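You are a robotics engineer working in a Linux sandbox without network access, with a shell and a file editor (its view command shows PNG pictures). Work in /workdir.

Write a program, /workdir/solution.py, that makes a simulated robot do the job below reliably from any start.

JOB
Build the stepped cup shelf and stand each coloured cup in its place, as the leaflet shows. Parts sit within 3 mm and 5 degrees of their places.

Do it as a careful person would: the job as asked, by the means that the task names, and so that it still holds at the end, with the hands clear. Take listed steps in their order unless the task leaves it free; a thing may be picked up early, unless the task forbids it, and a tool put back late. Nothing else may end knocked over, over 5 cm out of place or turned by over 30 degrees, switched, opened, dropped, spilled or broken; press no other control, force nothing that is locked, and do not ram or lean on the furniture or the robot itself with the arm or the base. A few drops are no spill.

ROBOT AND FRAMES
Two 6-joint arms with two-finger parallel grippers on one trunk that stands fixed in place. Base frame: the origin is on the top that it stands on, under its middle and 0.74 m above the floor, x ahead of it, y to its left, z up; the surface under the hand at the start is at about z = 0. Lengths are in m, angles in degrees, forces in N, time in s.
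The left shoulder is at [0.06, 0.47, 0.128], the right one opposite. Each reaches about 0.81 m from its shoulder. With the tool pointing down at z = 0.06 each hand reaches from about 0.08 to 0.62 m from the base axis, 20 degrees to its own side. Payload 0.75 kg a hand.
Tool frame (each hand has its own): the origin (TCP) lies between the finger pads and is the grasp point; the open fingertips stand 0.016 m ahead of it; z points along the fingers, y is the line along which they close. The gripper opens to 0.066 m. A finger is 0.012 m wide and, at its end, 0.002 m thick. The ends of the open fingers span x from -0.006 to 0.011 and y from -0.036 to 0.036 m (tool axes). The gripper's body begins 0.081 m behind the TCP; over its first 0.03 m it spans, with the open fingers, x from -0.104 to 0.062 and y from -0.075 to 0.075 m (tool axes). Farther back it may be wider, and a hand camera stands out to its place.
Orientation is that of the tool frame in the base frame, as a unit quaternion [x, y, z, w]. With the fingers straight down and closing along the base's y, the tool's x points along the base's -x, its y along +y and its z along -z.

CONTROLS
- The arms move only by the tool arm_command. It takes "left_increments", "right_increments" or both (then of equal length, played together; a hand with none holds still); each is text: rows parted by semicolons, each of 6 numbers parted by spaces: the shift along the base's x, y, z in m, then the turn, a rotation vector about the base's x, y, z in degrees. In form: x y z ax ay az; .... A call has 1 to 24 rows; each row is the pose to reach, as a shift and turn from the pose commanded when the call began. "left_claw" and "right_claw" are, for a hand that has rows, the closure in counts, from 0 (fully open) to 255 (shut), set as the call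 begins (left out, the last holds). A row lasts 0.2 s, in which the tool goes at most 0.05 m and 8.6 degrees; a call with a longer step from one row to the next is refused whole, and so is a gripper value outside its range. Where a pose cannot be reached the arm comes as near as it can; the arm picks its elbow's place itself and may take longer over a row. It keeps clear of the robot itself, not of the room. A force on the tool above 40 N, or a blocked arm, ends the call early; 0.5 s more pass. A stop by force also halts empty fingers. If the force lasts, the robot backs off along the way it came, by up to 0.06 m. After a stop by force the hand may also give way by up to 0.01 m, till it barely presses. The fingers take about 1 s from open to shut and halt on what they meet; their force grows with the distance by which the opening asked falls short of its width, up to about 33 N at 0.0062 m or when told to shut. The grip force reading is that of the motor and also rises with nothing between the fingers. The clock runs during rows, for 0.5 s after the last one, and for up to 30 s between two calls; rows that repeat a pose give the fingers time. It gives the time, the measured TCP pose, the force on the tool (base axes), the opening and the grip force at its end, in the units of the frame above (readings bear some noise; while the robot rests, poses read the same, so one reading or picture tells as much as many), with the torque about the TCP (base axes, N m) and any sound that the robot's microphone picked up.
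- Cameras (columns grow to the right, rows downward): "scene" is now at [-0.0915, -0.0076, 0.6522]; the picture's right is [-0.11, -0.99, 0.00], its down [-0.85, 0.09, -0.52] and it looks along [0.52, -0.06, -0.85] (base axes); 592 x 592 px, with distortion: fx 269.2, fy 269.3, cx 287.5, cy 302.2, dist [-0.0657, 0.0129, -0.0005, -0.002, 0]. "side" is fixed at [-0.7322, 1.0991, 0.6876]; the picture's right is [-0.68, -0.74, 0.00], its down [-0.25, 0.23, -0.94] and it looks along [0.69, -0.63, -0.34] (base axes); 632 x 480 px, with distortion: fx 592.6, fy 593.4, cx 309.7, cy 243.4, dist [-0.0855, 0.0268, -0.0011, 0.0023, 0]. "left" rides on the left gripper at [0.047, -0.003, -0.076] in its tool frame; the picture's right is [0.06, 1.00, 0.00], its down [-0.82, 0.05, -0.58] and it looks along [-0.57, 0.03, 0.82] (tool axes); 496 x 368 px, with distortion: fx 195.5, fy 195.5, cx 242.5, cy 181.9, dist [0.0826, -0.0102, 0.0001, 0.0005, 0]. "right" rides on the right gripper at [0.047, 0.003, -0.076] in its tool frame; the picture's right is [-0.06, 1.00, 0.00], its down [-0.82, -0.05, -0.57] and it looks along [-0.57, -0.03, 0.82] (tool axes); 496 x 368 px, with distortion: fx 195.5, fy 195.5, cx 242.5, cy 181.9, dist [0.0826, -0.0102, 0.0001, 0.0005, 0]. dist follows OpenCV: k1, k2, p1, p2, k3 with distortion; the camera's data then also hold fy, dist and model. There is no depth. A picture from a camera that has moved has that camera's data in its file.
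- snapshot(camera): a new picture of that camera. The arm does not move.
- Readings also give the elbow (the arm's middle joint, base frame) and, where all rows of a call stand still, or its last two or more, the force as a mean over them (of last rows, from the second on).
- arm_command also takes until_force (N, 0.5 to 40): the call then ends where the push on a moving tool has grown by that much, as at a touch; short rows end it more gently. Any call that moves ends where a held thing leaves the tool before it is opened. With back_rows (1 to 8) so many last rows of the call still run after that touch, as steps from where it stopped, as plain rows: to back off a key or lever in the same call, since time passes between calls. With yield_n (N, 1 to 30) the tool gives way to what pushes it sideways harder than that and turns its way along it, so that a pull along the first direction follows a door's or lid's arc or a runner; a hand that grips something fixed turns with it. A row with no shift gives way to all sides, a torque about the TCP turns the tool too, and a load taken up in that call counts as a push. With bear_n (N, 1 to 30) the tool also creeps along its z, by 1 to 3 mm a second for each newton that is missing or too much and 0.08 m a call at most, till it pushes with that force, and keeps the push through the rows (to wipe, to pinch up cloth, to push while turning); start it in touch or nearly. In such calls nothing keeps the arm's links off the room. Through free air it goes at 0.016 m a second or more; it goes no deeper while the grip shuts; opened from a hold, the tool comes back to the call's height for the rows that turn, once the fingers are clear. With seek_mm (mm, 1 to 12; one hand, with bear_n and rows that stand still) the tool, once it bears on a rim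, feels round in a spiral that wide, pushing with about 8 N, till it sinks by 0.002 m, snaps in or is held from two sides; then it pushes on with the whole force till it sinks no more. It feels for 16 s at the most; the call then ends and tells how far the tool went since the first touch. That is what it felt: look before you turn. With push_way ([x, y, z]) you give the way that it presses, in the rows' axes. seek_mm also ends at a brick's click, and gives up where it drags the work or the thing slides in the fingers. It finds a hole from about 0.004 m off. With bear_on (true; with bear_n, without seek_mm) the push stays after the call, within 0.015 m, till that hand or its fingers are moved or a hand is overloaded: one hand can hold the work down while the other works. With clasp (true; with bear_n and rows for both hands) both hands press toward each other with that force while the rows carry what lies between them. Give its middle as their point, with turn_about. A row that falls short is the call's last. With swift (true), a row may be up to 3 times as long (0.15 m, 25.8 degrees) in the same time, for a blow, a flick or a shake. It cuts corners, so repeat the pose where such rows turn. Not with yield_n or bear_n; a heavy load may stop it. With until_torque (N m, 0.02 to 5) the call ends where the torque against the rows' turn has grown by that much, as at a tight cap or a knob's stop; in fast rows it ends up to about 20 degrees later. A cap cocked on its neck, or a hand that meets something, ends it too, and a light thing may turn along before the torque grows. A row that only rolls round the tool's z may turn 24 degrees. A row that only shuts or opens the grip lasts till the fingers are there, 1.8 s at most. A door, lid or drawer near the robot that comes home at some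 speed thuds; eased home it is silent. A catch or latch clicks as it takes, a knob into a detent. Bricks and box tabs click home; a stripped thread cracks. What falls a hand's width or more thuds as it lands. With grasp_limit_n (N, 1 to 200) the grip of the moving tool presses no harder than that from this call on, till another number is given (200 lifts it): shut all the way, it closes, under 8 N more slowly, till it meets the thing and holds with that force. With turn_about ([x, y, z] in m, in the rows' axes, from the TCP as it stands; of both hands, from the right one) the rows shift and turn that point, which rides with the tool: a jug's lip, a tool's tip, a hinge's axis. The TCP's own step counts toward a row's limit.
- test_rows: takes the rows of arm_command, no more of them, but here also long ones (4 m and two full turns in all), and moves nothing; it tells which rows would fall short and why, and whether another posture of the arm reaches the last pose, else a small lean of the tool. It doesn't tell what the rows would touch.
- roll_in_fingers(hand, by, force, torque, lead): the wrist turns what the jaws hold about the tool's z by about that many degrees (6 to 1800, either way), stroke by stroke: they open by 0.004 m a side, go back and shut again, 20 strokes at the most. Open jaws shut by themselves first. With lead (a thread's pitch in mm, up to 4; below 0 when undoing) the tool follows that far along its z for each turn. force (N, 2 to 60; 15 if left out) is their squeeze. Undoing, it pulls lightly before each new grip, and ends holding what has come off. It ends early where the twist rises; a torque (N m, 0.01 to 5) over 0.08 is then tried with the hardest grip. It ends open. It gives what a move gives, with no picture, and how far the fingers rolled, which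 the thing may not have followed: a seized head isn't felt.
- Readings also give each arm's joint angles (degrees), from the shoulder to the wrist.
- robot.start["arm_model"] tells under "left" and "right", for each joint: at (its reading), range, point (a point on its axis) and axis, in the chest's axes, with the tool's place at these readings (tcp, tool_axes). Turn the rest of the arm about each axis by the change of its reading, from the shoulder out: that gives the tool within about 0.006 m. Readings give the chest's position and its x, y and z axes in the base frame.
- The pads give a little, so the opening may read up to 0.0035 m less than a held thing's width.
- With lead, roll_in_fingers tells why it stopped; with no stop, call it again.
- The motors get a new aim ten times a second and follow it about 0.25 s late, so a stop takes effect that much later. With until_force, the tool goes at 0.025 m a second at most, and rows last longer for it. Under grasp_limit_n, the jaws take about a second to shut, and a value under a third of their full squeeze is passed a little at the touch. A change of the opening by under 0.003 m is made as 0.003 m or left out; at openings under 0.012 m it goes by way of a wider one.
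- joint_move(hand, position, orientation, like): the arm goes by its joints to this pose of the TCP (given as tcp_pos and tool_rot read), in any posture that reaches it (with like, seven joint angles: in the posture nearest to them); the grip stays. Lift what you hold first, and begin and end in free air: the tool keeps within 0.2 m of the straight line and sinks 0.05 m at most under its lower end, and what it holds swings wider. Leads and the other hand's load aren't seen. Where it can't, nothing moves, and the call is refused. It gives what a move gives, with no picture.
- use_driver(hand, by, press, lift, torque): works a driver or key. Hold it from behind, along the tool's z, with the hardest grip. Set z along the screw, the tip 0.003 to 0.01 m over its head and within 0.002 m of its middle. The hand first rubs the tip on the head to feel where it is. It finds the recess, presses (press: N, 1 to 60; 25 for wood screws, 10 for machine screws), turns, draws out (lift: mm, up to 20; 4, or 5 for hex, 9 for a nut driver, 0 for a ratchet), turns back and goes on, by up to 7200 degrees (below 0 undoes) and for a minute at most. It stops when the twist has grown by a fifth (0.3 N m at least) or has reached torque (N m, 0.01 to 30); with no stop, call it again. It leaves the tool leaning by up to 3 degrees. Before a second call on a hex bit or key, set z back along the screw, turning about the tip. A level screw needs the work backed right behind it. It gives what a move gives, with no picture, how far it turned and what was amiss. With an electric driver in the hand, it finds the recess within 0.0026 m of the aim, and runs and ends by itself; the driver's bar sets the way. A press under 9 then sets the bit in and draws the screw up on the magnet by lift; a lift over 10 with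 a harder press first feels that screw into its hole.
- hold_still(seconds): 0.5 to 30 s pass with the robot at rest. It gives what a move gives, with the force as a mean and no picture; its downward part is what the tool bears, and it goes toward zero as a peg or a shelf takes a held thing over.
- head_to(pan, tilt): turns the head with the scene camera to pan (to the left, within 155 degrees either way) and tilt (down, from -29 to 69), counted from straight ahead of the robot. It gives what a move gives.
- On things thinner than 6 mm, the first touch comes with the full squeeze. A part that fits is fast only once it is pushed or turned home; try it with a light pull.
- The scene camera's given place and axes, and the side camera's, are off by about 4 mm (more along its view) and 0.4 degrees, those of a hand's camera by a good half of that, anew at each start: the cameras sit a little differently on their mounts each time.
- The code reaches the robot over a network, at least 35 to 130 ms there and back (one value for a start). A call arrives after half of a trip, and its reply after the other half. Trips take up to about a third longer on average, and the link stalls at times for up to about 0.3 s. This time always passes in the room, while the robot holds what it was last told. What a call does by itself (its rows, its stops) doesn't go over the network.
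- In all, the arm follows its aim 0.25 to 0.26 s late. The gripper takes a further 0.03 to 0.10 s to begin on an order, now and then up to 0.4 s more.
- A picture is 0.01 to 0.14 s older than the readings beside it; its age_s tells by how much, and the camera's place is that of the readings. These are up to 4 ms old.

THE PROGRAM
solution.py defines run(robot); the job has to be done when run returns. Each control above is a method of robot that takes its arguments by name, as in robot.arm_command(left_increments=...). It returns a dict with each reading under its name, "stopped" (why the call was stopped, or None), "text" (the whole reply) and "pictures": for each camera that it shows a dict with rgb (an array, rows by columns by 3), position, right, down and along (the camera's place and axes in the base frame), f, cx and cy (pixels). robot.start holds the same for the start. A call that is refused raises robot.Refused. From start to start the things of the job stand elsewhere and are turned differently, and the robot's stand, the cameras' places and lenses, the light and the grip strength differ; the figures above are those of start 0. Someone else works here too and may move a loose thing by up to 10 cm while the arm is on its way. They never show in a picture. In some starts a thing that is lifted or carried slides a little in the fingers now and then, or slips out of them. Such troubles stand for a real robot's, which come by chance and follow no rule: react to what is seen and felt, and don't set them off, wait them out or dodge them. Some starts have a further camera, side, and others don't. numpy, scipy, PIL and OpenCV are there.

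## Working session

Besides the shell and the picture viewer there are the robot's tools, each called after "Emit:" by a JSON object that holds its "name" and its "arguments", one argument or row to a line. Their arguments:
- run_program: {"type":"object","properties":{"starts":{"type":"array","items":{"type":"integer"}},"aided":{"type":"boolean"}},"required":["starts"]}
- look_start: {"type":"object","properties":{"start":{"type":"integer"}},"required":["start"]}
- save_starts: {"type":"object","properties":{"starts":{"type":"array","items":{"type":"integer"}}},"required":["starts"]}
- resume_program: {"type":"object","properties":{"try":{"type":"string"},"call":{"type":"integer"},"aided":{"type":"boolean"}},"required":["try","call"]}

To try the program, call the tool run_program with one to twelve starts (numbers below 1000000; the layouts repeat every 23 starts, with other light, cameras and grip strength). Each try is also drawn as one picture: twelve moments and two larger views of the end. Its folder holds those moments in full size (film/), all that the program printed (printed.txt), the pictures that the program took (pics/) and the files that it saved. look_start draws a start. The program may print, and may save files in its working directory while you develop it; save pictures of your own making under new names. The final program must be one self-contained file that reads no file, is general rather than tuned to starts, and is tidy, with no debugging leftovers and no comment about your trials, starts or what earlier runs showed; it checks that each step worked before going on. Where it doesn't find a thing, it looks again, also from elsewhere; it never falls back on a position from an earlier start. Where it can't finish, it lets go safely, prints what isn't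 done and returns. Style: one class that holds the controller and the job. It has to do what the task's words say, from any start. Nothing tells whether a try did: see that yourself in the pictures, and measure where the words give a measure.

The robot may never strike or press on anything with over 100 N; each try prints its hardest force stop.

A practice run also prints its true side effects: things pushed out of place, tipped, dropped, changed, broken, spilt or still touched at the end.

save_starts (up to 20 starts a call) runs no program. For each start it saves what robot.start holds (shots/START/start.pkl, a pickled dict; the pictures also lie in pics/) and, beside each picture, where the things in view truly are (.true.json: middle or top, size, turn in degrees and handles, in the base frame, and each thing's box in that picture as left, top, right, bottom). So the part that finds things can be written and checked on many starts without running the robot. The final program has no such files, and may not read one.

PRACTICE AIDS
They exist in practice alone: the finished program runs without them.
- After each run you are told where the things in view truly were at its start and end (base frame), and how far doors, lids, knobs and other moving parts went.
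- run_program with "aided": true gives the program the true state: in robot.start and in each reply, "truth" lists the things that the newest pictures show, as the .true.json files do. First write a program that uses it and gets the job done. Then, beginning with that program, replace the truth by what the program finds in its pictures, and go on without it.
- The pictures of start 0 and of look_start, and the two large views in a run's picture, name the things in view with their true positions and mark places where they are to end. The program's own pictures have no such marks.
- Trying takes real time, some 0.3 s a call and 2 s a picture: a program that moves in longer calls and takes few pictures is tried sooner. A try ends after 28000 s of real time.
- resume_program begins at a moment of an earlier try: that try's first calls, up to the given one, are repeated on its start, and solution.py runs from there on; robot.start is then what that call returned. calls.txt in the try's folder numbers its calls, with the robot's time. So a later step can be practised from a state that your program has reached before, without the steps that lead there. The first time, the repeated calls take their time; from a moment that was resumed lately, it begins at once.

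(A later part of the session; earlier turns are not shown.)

```bash
cd /workdir && cat src/a_head.py src/b_init.py src/c_vision.py
```

```text
"""Builds the stepped cup shelf and stands the cups in their places.

Lengths are in mm and angles in degrees; a pose is a 4 x 4 matrix in the base frame.
"""
from contextlib import suppress
from itertools import chain, product
from types import SimpleNamespace as Record

import cv2
import numpy as np
from numpy.linalg import inv, norm
from scipy.spatial import ConvexHull, cKDTree
from scipy.spatial.transform import Rotation

# The leaflet: what goes where along the plinth, and on which tier, in order.
STEPS = (("upright", -132, 0), ("upright", -30, 0), ("upright", 132, 0), ("white", 51, 0), ("blue", -81, 0),
         ("long", 0, 1), ("upright", -110, 1), ("upright", 20, 1), ("upright", 110, 1),
         ("green", 65, 1), ("yellow", -45, 1),
         ("medium", 0, 2), ("upright", -88, 2), ("upright", -8, 2), ("red", 65, 2),
         ("short", -48, 3), ("white", -48, 3))
TIER = 68
PLINTH_SLOTS = (-132, -30, 132)
BOARDS = {"long": (290, (-132, -110, -30, 20, 110, 132)), "medium": (246, (-110, -88, -8, 20, 110)),
          "short": (110, (-40, 40))}
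# The cups, with the shares of red, green and blue in their colours.
CUPS = {"blue": (0.08, 0.26, 0.66), "red": (0.82, 0.09, 0.08), "green": (0.21, 0.53, 0.26),
        "yellow": (0.55, 0.41, 0.04), "white": (0.34, 0.35, 0.31)}
CUP_PROFILE = ((10.5, -15.5), (13.0, -9.5), (17.5, -1.5), (20.3, 8.5), (22, 14.7))
RIM = 3
PLAIN, DARK, COLOURED = range(3)

# The mix of the red, green and blue shares that tells a material from its surroundings,
# and by how much it exceeds the table's.
TINTS = {"wood": ((1, -2, 1), 0.13), "white": ((-1, -1, 2), 0.3), "blue": ((-1, -1, 2), 0.9),
         "green": ((-2, 2, 0), 0.55), "yellow": ((1, 1, -2), 0.35), "red": ((2, -2, 0), 0.9)}

# The arm: each joint's link and axis, its range with a margin, and the lag that friction causes.
LINKS = (((0, 0, 0), 2), ((0, 0, 0), 1), ((59.55, 0, 300), 1), ((0, 0, 200), 2), ((0, 0, 100), 1), ((0, 0, 199.8), 2))
JOINT_RANGE = np.array([(-150, 150), (-90, 70), (36, 168), (-110, 110), (15, 122), (-172, 172)]).T
FRICTION = np.array([0.22, 0.65, 0.5, 0.2, 0.18, 0.3])
DWELL = 3
OPENING = 66
HOVER = 50
CUP_GRIP = 14
TIGHT = -0.15
SITE_X, SITE_Y = (160, 180, 200), 40
PARKING = (280, 480, 300)
LOOKOUTS = ((330, 300), (300, 100), (100, 250), (380, 450))
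# Distance, lean and roll of the hand for a look at the whole shelf, and where the fingers leave the view free.
VIEWPOINTS = ((330, 20, 0), (240, 10, 50), (210, 20, -40))
SIGHT = np.array([-0.26, 0, 0.97])
# Shifts and turns with which a part is offered to its joint, one after another.
OFFERS = ((0, 0, 0), (0, 0, 0), (1.5, 0, 0), (-1.5, 0, 0), (0, 1.5, 0), (0, -1.5, 0), (0, 0, 0.6), (0, 0, -0.6),
          (1.7, 1.7, 0), (-1.7, -1.7, 0), (1.7, -1.7, 0), (-1.7, 1.7, 0), (3, 0, 0), (-3, 0, 0), (0, 3, 0), (0, -3, 0))
# How far the joints' readings and the hand's seat on the wrist may be off,
# and by how much that may change from one picture to the next.
ARM_DOUBT = (0.7, 0.6, 0.6, 2.5, 2.5, 2.5, 0.6, 0.6, 0.8, 0.25, 0.25, 0.1)
ARM_DRIFT = (0.015, 0.025, 0.025, 0.025, 0.025, 0.03, 0.15, 0.15, 0.15, 0.02, 0.02, 0.02)
# How much farther than that the shelf is looked for in a picture.
LEEWAY = (3, 3, 3, 1, 1, 1)

# One finger, from the plane of its pad outward: what it may hide, and the outline of its tip.
FINGER_SHADE = (((-8, -1, 19), (8, -1, 19), (8, 4, 19), (-8, 4, 19), (22, -1, -45), (22, 42, -45),
                 (-20, -1, -45), (-20, 42, -45), (-20, 2, -75), (-20, 40, -75)),
                ((30, 3, -52), (30, 30, -52), (26, 3, -43), (26, 30, -43), (30, 3, -62), (30, 30, -62),
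                 (0, 3, -78), (0, 32, -78), (0, 3, -43), (0, 30, -43)))
FINGER_BODY = ((-3, 9, 2, 16), (-7, 12, 11, 1), (-13, 16, 23, -20), (-20, 22, 38, -45), (-20, 30, 42, -65))
FINGER_TIP = ((9, 22.5, -5), (8.4, 0, 16), (-2.2, 0, 16), (-9, 1.85, -5))

# The map of the table.
CELL = 3
MAP_X, MAP_Y = np.meshgrid(np.arange(-90, 750, CELL), np.arange(-840, 660, CELL), indexing="ij")


def pose(x=0, y=0, z=0, rx=0, ry=0, rz=0):
    """The pose with this shift and this rotation vector."""
    matrix = np.eye(4)
    matrix[:3, :3] = cv2.Rodrigues(np.radians([rx, ry, rz]))[0]
    matrix[:3, 3] = x, y, z
    return matrix


def numbers(matrix):
    """The shift and the rotation vector of a pose."""
    return np.r_[matrix[:3, 3], Rotation.from_matrix(matrix[:3, :3]).as_rotvec(degrees=True)]


def moved(matrix, points):
    return np.asarray(points) @ matrix[:3, :3].T + matrix[:3, 3]


def heading(matrix):
    return np.degrees(np.arctan2(matrix[1, 0], matrix[0, 0]))


def upright_at(matrix, z):
    """The pose without its tilt, at this height."""
    return pose(*matrix[:2, 3], z, rz=heading(matrix))


def between(start, end, shift, turn):
    """Poses along the straight way from one pose to another, no more than this shift and turn apart."""
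    way, spin = (end - start)[:3, 3], numbers(inv(start) @ end)[3:]
    count = 1 + int(max(norm(way) / shift, norm(spin) / turn))
    return [pose(*way * share) @ start @ pose(0, 0, 0, *spin * share) for share in np.arange(1, count + 1) / count]


def cells(points):
    """The column and row of the table's map in which points lie."""
    return (points[..., 1::-1] - (MAP_Y[0, 0], MAP_X[0, 0])) / CELL


def grid(*ranges):
    return np.array(list(product(*ranges)), float)


def rectangle(length, width, z):
    return grid((-length / 2, length / 2), (-width / 2, width / 2), (z,))[[0, 2, 3, 1]]


def ring(radius, z, count=12):
    angle = np.linspace(0, 2 * np.pi, count, endpoint=False)
    return np.c_[radius * np.cos(angle), radius * np.sin(angle), np.full(count, z)]


def drum(radius, height):
    return np.vstack([ring(radius, 0), ring(radius, height)])


def solid(points):
    """The planes that bound the convex hull of the points."""
    return np.unique(ConvexHull(points).equations.round(5), axis=0)


# Points on the gripper's body, in the tool's frame, and on the forearm.
GRIPPER_BODY = np.vstack([grid(np.linspace(-45, 62, 8), np.linspace(-75, 75, 7), (-81,)),
                          grid(np.linspace(-104, 62, 7), (-45, -15, 15, 45), (-85, -111)),
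                          grid((64,), (-21, 21), (-64,)), grid((77,), (-21, 21), (-83,)),
                          grid((-104, -45, 10, 70), (-55, 0, 55), (-150,)), ring(45, -200, 8)])
FOREARM = np.vstack([ring(38, z, 8) for z in (100, 50, 0, -60, -120)])


class ShelfBuilder:
    """Looks, plans and moves the two arms till the shelf stands."""

    def __init__(self, robot):
        self.robot = robot
        self.mishaps = (RuntimeError, ValueError, IndexError, cv2.error, robot.Refused)
        self.shapes = self.make_shapes()
        self.arms = [self.make_arm("left", 1), self.make_arm("right", -1)]
        self.plinth = self.make_part("plinth", "built", pose(z=12))
        self.parts = [self.make_part(kind, "fixed", pose(x, y))
                      for kind, x, y in (("post", 0, 0), ("foot", 60, 470), ("foot", 60, -470))]
        self.walls = np.zeros((0, 3))
        self.shelf_lost = self.shelf_sure = False
        self.permits = {}
        self.table = self.bare = self.clutter = self.site = self.rack = self.trouble = None
        # The uncertainty of both arms' offsets and of the shelf's shift and turn.
        self.covariance = np.diag(np.r_[ARM_DOUBT, ARM_DOUBT, 8, 8, 1.5] ** 2)

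    # ------------------------------------------------------------------ shapes

    @staticmethod
    def make_part(kind, state, place):
        """A thing on the table; its state is fixed, racked, loose, held or built."""
        return Record(kind=kind, state=state, pose=place, step=None, origin=None, failures=[], seatings=0)

    @staticmethod
    def shape(material, solids, lines=(), rings=()):
        """A model: convex solids, and points on its edges.

        A line is (start, end, what lies to its left); a ring is (pose, radius, what lies inside, slope
        of the wall), where a ring with a slope counts only where the wall turns out of sight.
        """
        rows = []
        for start, end, mark in lines:
            span = np.subtract(end, start)
            for share in np.linspace(1.5 / norm(span), 1 - 1.5 / norm(span), int(norm(span)) - 2):
                rows.append([*(start + share * span), *(span / norm(span)), 0, 0, 0, mark])
        for frame, radius, mark, slope in rings:
            for out in ring(1, 0, 96):
                wall = np.zeros(3) if slope is None else (out - [0, 0, slope]) / np.hypot(1, slope)
                rows.append([*moved(frame, radius * out), *frame[:3, :3] @ [-out[1], out[0], 0], *wall, mark])
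        rows = np.reshape(rows, (-1, 10))
        corners = np.vstack([*solids, rows[:, :3]])
        return Record(material=material, pieces=solids, solids=[solid(piece) for piece in solids],
                      points=rows[:, :3], tangents=rows[:, 3:6], walls=rows[:, 6:9], marks=rows[:, 9],
                      radius=norm(corners, axis=1).max(), height=np.ptp(corners[:, 2]))

    def wooden(self, blocks, slots=(), rings=()):
        """A model of convex blocks, each a stack of rectangles (length, width, z), with slots (x, z of the face)."""
        solids = [np.vstack([rectangle(*level) for level in block]) for block in blocks]
        loops = [(loop, PLAIN) for corners in solids for loop in corners.reshape(-1, 4, 3)]
        loops += [(rectangle(9, 31, z)[::np.sign(z)] + (x, 0, 0), DARK) for x, z in slots]
        lines = [(loop[i - 1], loop[i], mark) for loop, mark in loops for i in range(4)]
        lines += [(start, end, PLAIN) for corners in solids for start, end in zip(corners, corners[4:])]
        return self.shape("wood", solids, lines, rings)

    def make_shapes(self):
        """The models of all things; wooden parts are as large as their eased edges make them look."""
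        shapes = {kind: self.wooden([[(length, 57.7, z) for z in (-6, 6)]], list(product(slots, (-6, 6))))
                  for kind, (length, slots) in BOARDS.items()}
        shapes["plinth"] = self.wooden([[(310, 104, -12), (310, 104, -2)], [(300, 94, -2), (300, 94, 12)]],
                                       [(x, 12) for x in PLINTH_SLOTS])
        tenons = [[(8.6, 30, 28 * end), (8.6, 30, 36.2 * end), (4.8, 26.2, 39 * end)] for end in (1, -1)]
        shapes["upright"] = self.wooden([[(11.4, 57.6, -28), (11.4, 57.6, 28)], *tenons],
                                        rings=[(pose(x, ry=90), 16, PLAIN, None) for x in (-5.7, 5.7)])
        radii, heights = np.array(CUP_PROFILE).T
        levels = np.linspace(heights[0], heights[-1], 17)
        wall = np.interp(levels, heights, radii)
        rings = [(pose(z=z), radius, PLAIN, slope) for z, radius, slope in zip(levels, wall, np.gradient(wall, levels))]
        rings += [(pose(z=heights[-1]), radii[-1], COLOURED, None), (pose(z=heights[-1]), radii[-1] - RIM, DARK, None)]
        bowl = np.vstack([ring(radius, z, 24) for radius, z in CUP_PROFILE])
        shapes.update({colour: self.shape(colour, [bowl], rings=rings) for colour in CUPS})
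        tips = [(np.add(FINGER_TIP, (0, OPENING / 2, 0)) * (1, side, 1))[::side] for side in (1, -1)]
        shapes["fingers"] = self.shape(None, [], [(tip[i], tip[i + 1], DARK) for tip in tips for i in range(3)])
        sheet = np.array([(0, -210, 0), (0, 210, 0), (145, 210, 262), (145, -210, 262)])
        shapes["leaflet"] = self.shape("white", [np.vstack([sheet, grid((160,), (-210, 210), (0, 262))])],
                                       [(sheet[i - 1], sheet[i], PLAIN) for i in range(4)])
        shapes["rack"] = self.shape(None, [grid((-102, 102), (-87, 87), (-8, 8))])
        shapes["post"] = self.shape(None, [drum(54, 10), np.vstack([drum(36, 70), ring(30, 450) - (105, 0, 0)])])
        shapes["foot"] = self.shape(None, [drum(108, 20), drum(70, 90), drum(48, 150)])
        return shapes

    # ------------------------------------------------------------------ pictures

    @staticmethod
    def make_view(picture):
        image = cv2.GaussianBlur(picture["rgb"].astype(np.float32), (0, 0), 0.7)
        eye = pose(*np.multiply(picture["position"], 1000))
        eye[:3, :3] = Rotation.from_matrix(np.c_[picture["right"], picture["down"], picture["along"]]).as_matrix()
        lens = [[picture["f"], 0, picture["cx"]], [0, picture.get("fy", picture["f"]), picture["cy"]], [0, 0, 1]]
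        return Record(image=image, eye=eye, lens=np.array(lens), dist=np.array(picture.get("dist", [0] * 5), float),
                      slopes=[cv2.Sobel(image, -1, dx, 1 - dx, scale=0.125) for dx in (1, 0)],
                      free=np.pad(np.ones(np.subtract(image.shape[:2], 6), np.uint8), 3))

    @staticmethod
    def project(view, points):
        seen = moved(inv(view.eye), points)
        x, y = (seen[:, :2] / np.maximum(seen[:, 2:], 1e-3)).T
        r2 = np.minimum(x * x + y * y, 3)
        k1, k2, p1, p2, k3 = view.dist
        gain = 1 + r2 * (k1 + r2 * (k2 + r2 * k3))
        bent = np.c_[x * gain + 2 * p1 * x * y + p2 * (r2 + 2 * x * x),
                     y * gain + 2 * p2 * x * y + p1 * (r2 + 2 * y * y)]
        return np.clip(bent @ view.lens[:2, :2] + view.lens[:2, 2], -1e4, 1e4)

    @staticmethod
    def rays(view, pixels):
        flat = cv2.undistortPoints(pixels.reshape(-1, 1, 2), view.lens, view.dist)[:, 0]
        return np.c_[flat, np.ones(len(flat))] @ view.eye[:3, :3].T

    @staticmethod
    def sample(image, pixels):
        return cv2.remap(image, pixels.astype(np.float32), None, cv2.INTER_LINEAR)

    def cover(self, view, mask, points):
        """Clears the mask where the convex hull of the points shows."""
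        seen = moved(inv(view.eye), points)
        ahead, behind = seen[seen[:, 2] > 1], seen[seen[:, 2] <= 1, None]
        if not len(ahead):
            return
        cuts = behind + (ahead - behind) * (1 - behind[..., 2:]) / (ahead - behind)[..., 2:]
        seen = np.vstack([ahead, *cuts])
        area, corners = cv2.intersectConvexConvex(cv2.convexHull(np.float32(seen[:, :2] / seen[:, 2:])),
                                                  np.float32(rectangle(3.2, 3.2, 0)[:, :2]))
        if area > 0:
            corners = np.c_[corners[:, 0], np.ones(len(corners))]
            border = moved(view.eye, np.vstack(np.linspace(corners, np.roll(corners, -1, 0), 10, axis=1)))
            cv2.fillPoly(mask, [self.project(view, border).round().astype(np.int32)], 0)

    def first_hit(self, origin, rays, parts, places, shrink=0.0):
        """How far each ray goes till it meets a part, and that part's index (-1 for none)."""
        reach, index = np.full(len(rays), np.inf), np.full(len(rays), -1)
        units = rays / norm(rays, axis=1)[:, None]
        for i, (part, place) in enumerate(zip(parts, places)):
            shape, offset = self.shapes[part.kind], place[:3, 3] - origin
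            near = np.flatnonzero(offset @ offset - (units @ offset) ** 2 < (shape.radius + 2) ** 2)
            for planes in shape.solids:
                normals = planes[:, :3] @ place[:3, :3].T
                rate = rays[near] @ normals.T + 1e-12
                cross = (normals @ offset - planes[:, 3] - shrink) / rate
                enter = np.where(rate < 0, cross, 0).max(1)
                hit = (enter < np.where(rate > 0, cross, np.inf).min(1)) & (enter < reach[near])
                reach[near[hit]], index[near[hit]] = enter[hit], i
        return reach, index

    def outline(self, view, parts, places, others):
        """The points of the parts' edges that ought to show, about four pixels apart."""
        origin, rows = view.eye[:3, 3], []
        for i, (part, place) in enumerate(zip(parts, places)):
            shape = self.shapes[part.kind]
            points = moved(place, shape.points)
            pixels, sight = self.project(view, points), points - origin
            # A glazed wall that faces downward mirrors the table and shows no edge.
            walls = shape.walls @ place[:3, :3].T
            shown = (np.abs((walls * sight).sum(1)) < 0.07 * norm(sight, axis=1)) & (walls[:, 2] > -0.1)
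            k = np.flatnonzero(shown & (self.sample(view.free, pixels[None])[0] > 0) & (sight @ view.eye[:3, 2] > 20))
            along = self.project(view, points[k] + shape.tangents[k] @ place[:3, :3].T) - pixels[k]
            step = norm(along, axis=1) + 1e-9
            keep = np.diff(np.r_[0, np.cumsum(step)] // 4) > 0
            rows.append(np.c_[points[k], pixels[k], along[:, ::-1] * (1, -1) / step[:, None],
                              np.full(len(k), i), shape.marks[k]][keep])
        parts, places, rows = [*parts, *others], [*places, *(part.pose for part in others)], np.vstack(rows)
        rows = rows[self.first_hit(origin, rows[:, :3] - origin, parts, places, 0.3)[0] > 1]
        if len(rows) < 8:
            return None
        edge = Record(points=rows[:, :3], pixels=rows[:, 3:5], normals=rows[:, 5:7], part=rows[:, 7].astype(int),
                      dark=rows[:, 8] == DARK, weight=np.ones(len(rows)))
        materials = np.array([str(self.shapes[part.kind].material) for part in parts] + [""])
        sides = [materials[self.first_hit(origin, self.rays(view, edge.pixels + side * edge.normals), parts, places)[1]]
                 == materials[edge.part] for side in (0.7, -0.7)]
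        tints = np.array([TINTS[name][0] if name in TINTS else (0, 0, 0) for name in materials])
        edge.tint = tints[edge.part] * np.where(rows[:, 8] == COLOURED, 1, sides[0].astype(int) - sides[1])[:, None]
        # Edges that lie side by side blur into one and count for less.
        i, j = cKDTree(edge.pixels).query_pairs(3.6, output_type="ndarray").T
        apart = np.abs(((edge.pixels[i] - edge.pixels[j]) * edge.normals[i]).sum(1))
        crowded = (np.abs((edge.normals[i] * edge.normals[j]).sum(1)) > 0.9) & (apart > 0.5) & (apart < 2.8)
        edge.weight[i[crowded]] = edge.weight[j[crowded]] = 0.3
        return edge

    def edge_candidates(self, view, edge, reach):
        """For each outline point the five likeliest edges along its normal: offsets and strengths."""
        offsets = np.arange(-reach - 2.0, reach + 3)
        normal = edge.normals[:, None]
        pixels = edge.pixels[:, None] + offsets[:, None] * normal
        colour, dx, dy = (sum(self.sample(layer, pixels + k * normal[..., ::-1] * (1, -1)) for k in (-1.2, 0, 1.2)) / 3
                          for layer in (view.image, *view.slopes))
        across = norm(dx * normal[..., :1] + dy * normal[..., 1:], axis=2)
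        along = norm(dx * normal[..., 1:] - dy * normal[..., :1], axis=2)[:, 2:-2]
        before, peak, after = across[:, 1:-3], across[:, 2:-2], across[:, 3:-1]
        strength = np.maximum(peak - along - 0.8, 0) / (colour[:, 2:-2].mean(2) + 25)
        strength /= strength + 0.05
        tint = (colour * edge.tint[:, None]).sum(2) / (colour.sum(2) + 30)
        light = np.log(colour[..., 0] + 10)
        by_tint = np.clip(0.3 + (tint[:, 4:] - tint[:, :-4]) / 0.08, 0.1, 1)
        by_shade = np.clip(0.4 - (light[:, 4:] - light[:, :-4]) / 0.2, 0.15, 1)
        strength *= np.where(edge.tint.any(1)[:, None], by_tint, np.where(edge.dark[:, None], by_shade, 0.8))
        strength *= (peak >= before) & (peak > after) & (self.sample(view.free, pixels[:, 2:-2]) > 0)
        found = offsets[2:-2] + 0.5 * (before - after) / np.minimum(before - 2 * peak + after, -1e-6)
        best = np.argsort(-strength, axis=1)[:, :5]
        return np.take_along_axis(found, best, 1), np.take_along_axis(strength, best, 1) * edge.weight[:, None]

    def fit(self, view, parts, frame, root, ignored=()):
        """Moves the parts' models, as one body, onto the picture's edges.

        They move by a shift and a turn in the frame, which is the root times six independent unknowns of unit spread.
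        """
        def places(state):
            return [frame @ pose(*root @ state) @ inv(frame) @ part.pose for part in parts]

        state, random = np.zeros(6), np.random.default_rng(0)
        # The points of one edge err alike, so in the end each is trusted only a little.
        for stage, (widest, trust) in enumerate(((30, 1), (6, 0.4), (3, 0.15))):
            edge = self.outline(view, parts, places(state), self.without(*parts, *ignored))
            if edge is None:
                return Record(match=0, score=0, count=0, edge=None)
            pull = np.stack([((self.project(view, edge.points + 0.1 * axis) - edge.pixels) * edge.normals).sum(1) * 10
                             for axis in np.eye(3)], 1)
            twist = np.radians(np.cross(edge.points - frame[:3, 3], pull))
            slope = np.c_[pull @ frame[:3, :3], twist @ frame[:3, :3]] @ root
            reach = int(np.clip(2.5 * np.percentile(norm(slope, axis=1), 80), 3, widest))
            found, strength = self.edge_candidates(view, edge, reach)
            tries = np.tile(state, (1 if stage else 20 + 3 * reach, 1))
            tries[1:] += random.normal(size=tries[1:].shape) * random.uniform(0.3, 1.5, (len(tries) - 1, 1))
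            for width in np.geomspace(max(reach / 3.5, 1), 0.7, 6 if stage else 10):
                votes = strength * np.exp(-0.5 * ((found - ((tries - state) @ slope.T)[..., None]) / width) ** 2)
                aim, weight = (votes * found).sum(2) / (votes.sum(2) + 1e-9), trust * votes.max(2) / width ** 2
                certainty = slope.T * weight[:, None] @ slope + np.eye(6)
                tries = np.linalg.solve(certainty, ((weight * (aim + slope @ state)) @ slope)[..., None])[..., 0]
            votes = (strength * np.exp(-0.5 * (found - ((tries - state) @ slope.T)[..., None]) ** 2)).max(2)
            scores = votes.sum(1) - 0.5 * (tries ** 2).sum(1)
            best = scores.argmax()
            state = tries[best]
        # A model that has slid along its long edges still matches those: the worst direction counts.
        edge.votes, telling = votes[best], (pull / norm(pull, axis=1)[:, None] @ ring(1, 0, 16).T) ** 2
        return Record(edge=edge, state=state, certainty=certainty[best], places=places(state),
                      score=scores[best], count=edge.weight.sum(),
                      match=((edge.votes @ telling + 0.3) / (edge.weight @ telling + 1)).min())

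    def refit(self, view, parts, doubt, ignored=(), frame=None):
        """Fits parts whose pose is known but for these six standard deviations."""
        if frame is None:
            frame = pose(*np.mean([part.pose[:3, 3] for part in parts], 0))
        return self.fit(view, parts, frame, np.diag(doubt), ignored)
```

```bash
cd /workdir && cat src/d_survey.py src/f_plan.py
```

```text
    # ------------------------------------------------------------------ finding things

    def without(self, *parts):
        return [other for other in self.parts if all(other is not part for part in parts)]

    def those(self, *states):
        return [part for part in self.parts if part.state in states]

    def on_map(self, view, layer, level):
        """A layer of the picture as seen from above, for things at this height."""
        points = np.c_[MAP_X.ravel(), MAP_Y.ravel(), np.full(MAP_X.size, level)]
        return self.sample(layer, self.project(view, points).reshape(*MAP_X.shape, 2))

    def unexplained(self, view, parts):
        """The pixels in which none of these parts shows."""
        mask = view.free.copy()
        for part in parts:
            for piece in self.shapes[part.kind].pieces:
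                self.cover(view, mask, moved(part.pose, piece))
        return mask

    def tint(self, view, material):
        """How much each pixel differs from the table toward the material, from 0 to 1."""
        shown = self.on_map(view, view.free, 0) > 0
        middle = shown & (np.hypot(MAP_X - 250, MAP_Y / 2) < 260)
        table = np.median(self.on_map(view, view.image, 0)[middle if middle.sum() > 5000 else shown], 0)
        (mix, excess), light = TINTS[material], view.image.sum(2)
        tint = np.clip((view.image @ np.float32(mix) / (light + 30) - table @ mix / (table.sum() + 30)) / excess, 0, 1)
        return tint * np.clip(4 * light / table.sum() - 1.4, 0, 1) if material == "white" else tint

    def search(self, view, group, turns, known):
        """The likeliest shifts and turns on the table for a group of parts, given as it would rest at the origin."""
        level, eye = group[0].pose[2, 3], view.eye[:3, 3]
        like = np.where(self.unexplained(view, known), self.tint(view, self.shapes[group[0].kind].material), 0.25)
        evidence = np.float32(self.on_map(view, like - 0.25, level) - 0.25) * self.table
        size = max(self.shapes[part.kind].radius + norm(part.pose[:2, 3]) for part in group)
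        half = int(size / CELL) + 10

        def template(near, turn):
            inside = np.zeros((2 * half + 1,) * 2, np.float32)
            for part in group:
                for piece in self.shapes[part.kind].pieces:
                    sight = moved(pose(*near, rz=turn) @ part.pose, piece) - eye
                    flat = (eye[:2] + sight[:, :2] * (level - eye[2]) / sight[:, 2:] - near) / CELL + half
                    cv2.fillConvexPoly(inside, cv2.convexHull(flat[:, ::-1].round().astype(np.int32)), 1)
            around = cv2.dilate(inside, np.ones((7, 7))) - inside
            return inside / inside.sum() - 0.7 * around / around.sum()

        def best_turns(near):
            """For every cell the best score and its turn, with the parts seen as they would be at this spot."""
            scores = np.array([cv2.filter2D(evidence, -1, template(near, turn), borderType=cv2.BORDER_CONSTANT)
                               for turn in turns])
            return (scores.max(0) + 0.15) * self.table, np.take(turns, scores.argmax(0))

        rough, found = best_turns(eye[:2] + (0.6 * eye[2], 0))[0], []
        while len(found) < 4 and rough.max() > max([0.1] + [0.6 * score for score, _ in found]):
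            near = MAP_X.flat[rough.argmax()], MAP_Y.flat[rough.argmax()]
            nearby = np.hypot(MAP_X - near[0], MAP_Y - near[1]) < max(35, 0.7 * size)
            rough[nearby] = 0
            scores, turned = best_turns(near)
            cell = (scores * nearby).argmax()
            found.append((scores.flat[cell], pose(MAP_X.flat[cell], MAP_Y.flat[cell], rz=turned.flat[cell])))
        return found

    def colour(self, view, place):
        """The colour of the cup that stands at this pose."""
        pixels = self.project(view, moved(place, np.vstack([ring(6, 14), ring(12, 14)])))[None]
        shown = self.sample(view.image, pixels)[self.sample(view.free, pixels) > 0]
        shares = np.median(shown, 0) if len(shown) else np.ones(3)
        return min(CUPS, key=lambda name: norm(shares / (shares.sum() + 1e-6) - CUPS[name]))

    def measure(self, view, part, doubt, ignored=()):
        """Fits a part; a cup has to have its colour, and what has unlike ends is tried both ways round."""
        def slots(result):
            edge = result.edge
            return edge.votes[edge.dark].sum() - 0.3 * edge.weight[edge.dark].sum() if edge else 0

        turns = (0, 180) if part.kind in ("plinth", "long", "medium") else (0,)
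        results = [self.refit(view, [Record(kind=part.kind, pose=part.pose @ pose(rz=turn))], doubt, [part, *ignored])
                   for turn in turns]
        result = max(results, key=lambda result: result.score + 2 * slots(result))
        if part.kind in CUPS and result.match and self.colour(view, result.places[0]) != part.kind:
            result.match = 0
        return result

    def locate(self, view, group, rests):
        """Looks anywhere on the table for a group of parts that would rest at the origin in these poses."""
        def models(place):
            return [Record(kind=part.kind, pose=place @ rest) for part, rest in zip(group, rests)]

        kind = group[0].kind
        turns = range(-30, 31, 4) if kind == "leaflet" else range(0, 180 if len(group) in (1, 8) else 360, 4)
        turns = (0,) if kind in CUPS else turns
        doubt = ((5, 5, 6, 4, 4, 3) if kind in BOARDS else (15, 15, 6, 0.4, 2, 6) if kind == "leaflet"
                 else (5, 5, 3, 0.4, 0.4, 3))
        found, known = [], self.without(*group)
        for score, place in self.search(view, models(pose()), turns, known):
            result = (self.refit(view, models(place), doubt, group) if group[1:]
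                      else self.measure(view, models(place)[0], doubt, group))
            if result.match > 0.2 and all(norm((other.pose - result.places[0])[:3, 3]) > 25 for other in known):
                found.append((score + result.match, result))
        merit, result = max(found, key=lambda entry: entry[0], default=(0, None))
        if merit < 0.6:
            return False
        for part, place in zip(group, result.places):
            part.pose = place
        self.parts = known + group
        return True

    def find_table(self, view):
        """Finds the table's far and right edges, beyond which walls may stand."""
        red, green, blue = np.moveaxis(self.on_map(view, view.image / (view.image.sum(2)[..., None] + 30), 0), 2, 0)
        bare = np.uint8((green - blue > 0.085) & (red + blue < 2 * green - 0.04))
        _, labels, stats, _ = cv2.connectedComponentsWithStats(cv2.morphologyEx(bare, cv2.MORPH_OPEN, np.ones((9, 9))))
        top = labels == 1 + stats[1:, cv2.CC_STAT_AREA].argmax()
        sides = ConvexHull(np.c_[MAP_X[top], MAP_Y[top]]).equations
        self.walls = sides[sides[:, 0] - sides[:, 1] > 0.5]
        self.table = (np.stack([MAP_X, MAP_Y], 2) @ self.walls[:, :2].T + self.walls[:, 2]).max(2) < 0

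    def find_clutter(self, view):
        """Maps what else lies on the table, and where it is known to be bare."""
        light = np.log(self.on_map(view, view.image.sum(2), 0) + 30)
        marks = np.abs(light - cv2.GaussianBlur(light, (0, 0), 2)) > 0.075

        def shown(parts):
            return cv2.erode(self.on_map(view, self.unexplained(view, parts), 0), np.ones((9, 9))) > 0

        self.clutter = marks & shown(self.parts)
        # A board may lie on battens, which then stick out from under it.
        _, heaps = cv2.connectedComponents(np.uint8(~shown([part for part in self.parts if part.kind in BOARDS])))
        propped = np.isin(heaps, heaps[cv2.dilate(np.uint8(self.clutter), np.ones((5, 5))) > 0]) & (heaps > 0)
        self.bare = self.table & ~self.clutter & ~propped & shown(self.those("fixed", "racked"))

    def scene_view(self):
        for arm in self.arms:
            self.park(arm)
        return self.mask_arms(self.make_view(self.robot.snapshot(camera="scene")["pictures"]["scene"]))

    def mask_arms(self, view):
        for arm in self.arms:
            joints = [frame[:3, 3] for frame in self.frames(arm, arm.joints)]
            for start, end in zip(joints[1:], joints[2:]):
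                self.cover(view, view.free, np.vstack([point + grid(*[(-30, 30)] * 3) for point in (start, end)]))
        return view

    def overviews(self):
        """Pictures of the table: from the head, then from the hands at several places."""
        yield self.scene_view()
        for (x, aside), arm in product(LOOKOUTS, self.arms):
            y = aside * np.sign(arm.shoulder[1, 3])
            self.travel(arm, pose(x, y, 310, rz=np.degrees(np.arctan2(y - arm.shoulder[1, 3], x - 60))) @ pose(ry=155))
            yield self.look(arm)

    def survey(self):
        """Finds the leaflet and all parts, the largest first."""
        def group(kind, state, places):
            return [self.make_part(kind, state, pose(*place)) for place in places]

        wanted = [group("leaflet", "fixed", [(0, 0, 0)]), [self.plinth], group("long", "loose", [(0, 0, 12)]),
                  group("upright", "racked", grid((-75, -25, 25, 75), (-44, 44), (44,))),
                  *(group(kind, "loose", [(0, 0, 12)]) for kind in ("medium", "short")),
                  *(group(kind, "loose", [(0, 0, 15.5)]) for kind in (*CUPS, "white"))]
        self.robot.head_to(pan=-8, tilt=55)
        first = None
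        for view in self.overviews():
            if first is None:
                first = view
                self.find_table(view)
            wanted = [parts for parts in wanted if not self.locate(view, parts, [part.pose for part in parts])]
            if all(parts[0].kind == "leaflet" for parts in wanted):
                break
        else:
            raise RuntimeError("cannot find: " + ", ".join(parts[0].kind for parts in wanted))
        self.rack = self.make_part("rack", "fixed", self.those("racked")[0].pose @ pose(75, 44, -36))
        self.parts.append(self.rack)
        self.find_clutter(first)
        self.plinth.pose = upright_at(self.plinth.pose, 12)

    # ------------------------------------------------------------------ planning

    @staticmethod
    def seat(step):
        """Where the step's part belongs, in the plinth's frame."""
        kind, x, tier = STEPS[step]
        return pose(x, 0, 12 + TIER * tier + (28 if kind == "upright" else -6 if kind in BOARDS else 15.3))

    @staticmethod
    def grasps(kind, shifts):
        """Poses of the tool in a part's frame, closing across its width, each with its lean and its shift."""
        height = 2 if kind in CUPS else 4.5 if kind in BOARDS else 8
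        leans, rolls = range(-30 if kind in BOARDS else 0, 41, 10), (0, 180) if kind in ("long", "medium") else (0,)
        return [(lean, shift, pose(shift, 0, height, rz=roll) @ pose(ry=180 - lean) @ pose(-2.5, 0, -8))
                for lean, roll, shift in product(leans, rolls, shifts)]

    def best_turn(self, arm, kind, place, grasp, obstacles, near=None):
        """Of the turns that leave the part as it is, the one that suits the arm best, and its ease.

        Among turns that suit about as well, the one nearest to these joint angles is taken.
        """
        turns = range(0, 360, 15) if kind in CUPS else (0,) if kind in ("long", "medium") else (0, 180)
        points, options, best = self.hand_points(OPENING), [], (-np.inf, -np.inf, 0)
        for turn in turns:
            joints = self.solve(arm, place @ pose(rz=turn) @ grasp)
            options.append((self.slack(joints) / 15, 0 if near is None else norm(joints - near) / 1500, turn))
        for slack, detour, turn in sorted(options, reverse=True):
            if min(slack, 1) - detour > best[0]:
                ease = self.ease(arm, place @ pose(rz=turn) @ grasp, points, obstacles)
                best = max(best, (ease - detour, ease, turn), key=lambda entry: entry[0])
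        return best[1:]

    def plan(self, part, start, goal, others, shifts=(0,)):
        """The best way to carry a part between two poses among the other parts, or None.

        A hand that leans far sees little of what lies under it, and a grasp that has failed is avoided.
        """
        obstacles, plans = self.obstacles(others), []
        for arm, (lean, shift, grasp) in product(self.arms, self.grasps(part.kind, shifts)):
            taking, turn = self.best_turn(arm, part.kind, start, grasp, obstacles)
            putting = taking > 0 and self.best_turn(arm, part.kind, goal, grasp, obstacles)[0]
            cost = np.exp(-3 * taking) + np.exp(-3 * putting) + 0.003 * abs(lean - 10) + 0.012 * max(lean - 15, 0)
            cost += abs(shift) / 200 + 0.12 * part.failures.count((arm.name, lean))
            if putting > 0:
                plans.append(Record(arm=arm, part=part, grasp=grasp, turn=turn, lean=lean, cost=cost))
        return min(plans, key=lambda plan: plan.cost, default=None)

    def plan_later(self, part, start):
        """The way to carry a part to its seat when its turn has come and the shelf has grown."""
        shelf = [Record(kind=STEPS[step][0], pose=self.site @ self.seat(step)) for step in range(part.step)]
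        others = [other for other in self.without(part) if other.state == "fixed"
                  or other.state != "built" and (other.step or len(STEPS) - 4) > part.step]
        plinth = Record(kind="plinth", pose=self.site)
        return self.plan(part, start, self.site @ self.seat(part.step), [plinth, *shelf, *others])

    def plan_aside(self, part, reserved, limit):
        """The way to a bare spot, clear of the reserved plinth poses, from which building in costs under the limit."""
        free = cv2.dilate(np.uint8(self.bare | self.clutter), np.ones((7, 7))) & ~self.clutter
        for other in self.without(part) + [Record(kind="plinth", pose=place) for place in reserved]:
            for piece in self.shapes[other.kind].pieces:
                cv2.fillConvexPoly(free, cv2.convexHull(cells(moved(other.pose, piece)).round().astype(np.int32)), 0)
        room = cv2.distanceTransform(np.pad(free, 1), cv2.DIST_L2, 5)[1:-1, 1:-1] * CELL
        half = BOARDS[part.kind][0] / 2 - 20 if part.kind in BOARDS else 0
        spots = grid(range(-20, 460, 20), range(-560, 440, 20), range(0, 360, 15) if half else (0,))
        along = np.c_[np.cos(np.radians(spots[:, 2])), np.sin(np.radians(spots[:, 2]))]
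        axis = spots[:, None, :2] + along[:, None] * np.linspace(-half, half, 9)[:, None]
        margin = self.sample(room, cells(axis)).min(1)
        cost = norm(spots[:, :2] - part.pose[:2, 3], axis=1) + 5 * np.maximum(65 - margin, 0)
        cost += 0.5 * norm(spots[:, :2] - self.site[:2, 3], axis=1) + 30 * (1 - along @ part.pose[:2, 0]) * (half > 0)
        cost[margin < (46 if half else 42)] = np.inf
        cost[norm(np.abs(spots[:, :2]) - self.arms[0].shoulder[:2, 3], axis=1) < 250] = np.inf
        best = None
        for _ in range(30):
            if np.isinf(cost.min()):
                break
            x, y, turn = spots[cost.argmin()]
            cost[(norm(spots[:, :2] - (x, y), axis=1) < 45) & (along @ along[cost.argmin()] > 0.7)] = np.inf
            spot = pose(x, y, self.shapes[part.kind].height / 2, rz=turn)
            later = self.plan_later(part, spot)
            shifts = {0, half // 2, -half // 2}
            plan = later and later.cost < limit and self.plan(part, part.pose, spot, self.without(part), shifts)
            if plan and (best is None or plan.cost + later.cost < best[0]):
                best = plan.cost + later.cost, plan, spot
            if plan and later.cost < (0.4 if part.kind in CUPS else 0.3):
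                break
        return best and best[1:]

    def plan_slide(self):
        """The plinth's ways to where both arms reach, the best first: its poses, and the loose parts in the way."""
        start, others, ways = self.plinth.pose, self.without(self.plinth), []
        obstacles = [self.obstacles([other]) for other in others]
        footprint = grid(np.linspace(-155, 155, 13), np.linspace(-52, 52, 5), (-4, 10))

        def gaps(points):
            return np.array([self.gaps(points, each)[:len(self.shapes[other.kind].solids)].min()
                             for other, each in zip(others, obstacles)])

        wanted = np.minimum(gaps(moved(start, footprint)) - 2, 14)
        paces = [powers for powers in product((1, 2.5, 7), repeat=3) if 1 in powers]
        for x, side, powers in product(SITE_X, (1, -1), paces):
            way = np.array([x, SITE_Y + 10 * side, 90 * side]) - (*start[:2, 3], heading(start))
            way[2] = (way[2] + 180) % 360 - 180
            curve = way * np.linspace(0, 1, 100)[:, None] ** powers
            length = np.cumsum(norm(np.diff(curve, axis=0, prepend=0) * (1, 1, 2.5), axis=1))
            stops = curve[np.searchsorted(length, np.linspace(0, 1, 13) * length[-1])]
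            path = [pose(dx, dy) @ start @ pose(rz=turn) for dx, dy, turn in stops]
            points = np.vstack([moved(place, footprint) for place in path])
            lack = wanted - gaps(points)
            touched = self.sample(np.uint8(self.clutter), cells(points)[None])
            cost = norm(way[:2]) / 150 + abs(way[2]) / 60 + 0.3 * touched.sum() + 0.16 * np.log(max(powers))
            met = [(other, short) for other, short in zip(others, lack) if short > 0]
            cost += sum((1 if other.kind in CUPS else 2.5) if other.state == "loose" else 1 + short
                        for other, short in met)
            ways.append((cost, path, [other for other, _ in met if other.state == "loose"]))
        return [way[1:] for way in sorted(ways, key=lambda way: way[0])]

    def plan_stroke(self, path):
        """The arm and the pinch on one of the plinth's ends with which it follows the path farthest, and how far."""
        obstacles, points, strokes = self.obstacles(self.without(self.plinth)), self.hand_points(20), []
        for arm, end, roll, lean in product(self.arms, (1, -1), (90, -90), (0, 15, -15)):
            pinch = pose(143.25 * end, 0, 5.5, rz=roll) @ pose(ry=180 - lean) @ pose(-3, 0, -16)
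            eases, before = [], self.solve(arm, path[0] @ pinch)
            for place in path:
                ease, joints = self.ease(arm, place @ pinch, points, obstacles), self.solve(arm, place @ pinch)
                if ease < 0.15 or np.abs(joints - before).max() > 60:
                    break
                eases, before = eases + [ease], joints
            pull, aside, _ = moved(inv(path[0]) @ path[-1], (143 * end, 0, 0)) - (143 * end, 0, 0)
            merit = 0.7 * (pull * end > 0) + min(abs(aside) / 20, 3) - abs(lean) / 15
            if len(eases) > 1:
                strokes.append((len(eases) + min(eases) + merit, arm, pinch, len(eases)))
        return strokes and max(strokes, key=lambda stroke: stroke[0])[1:]
```

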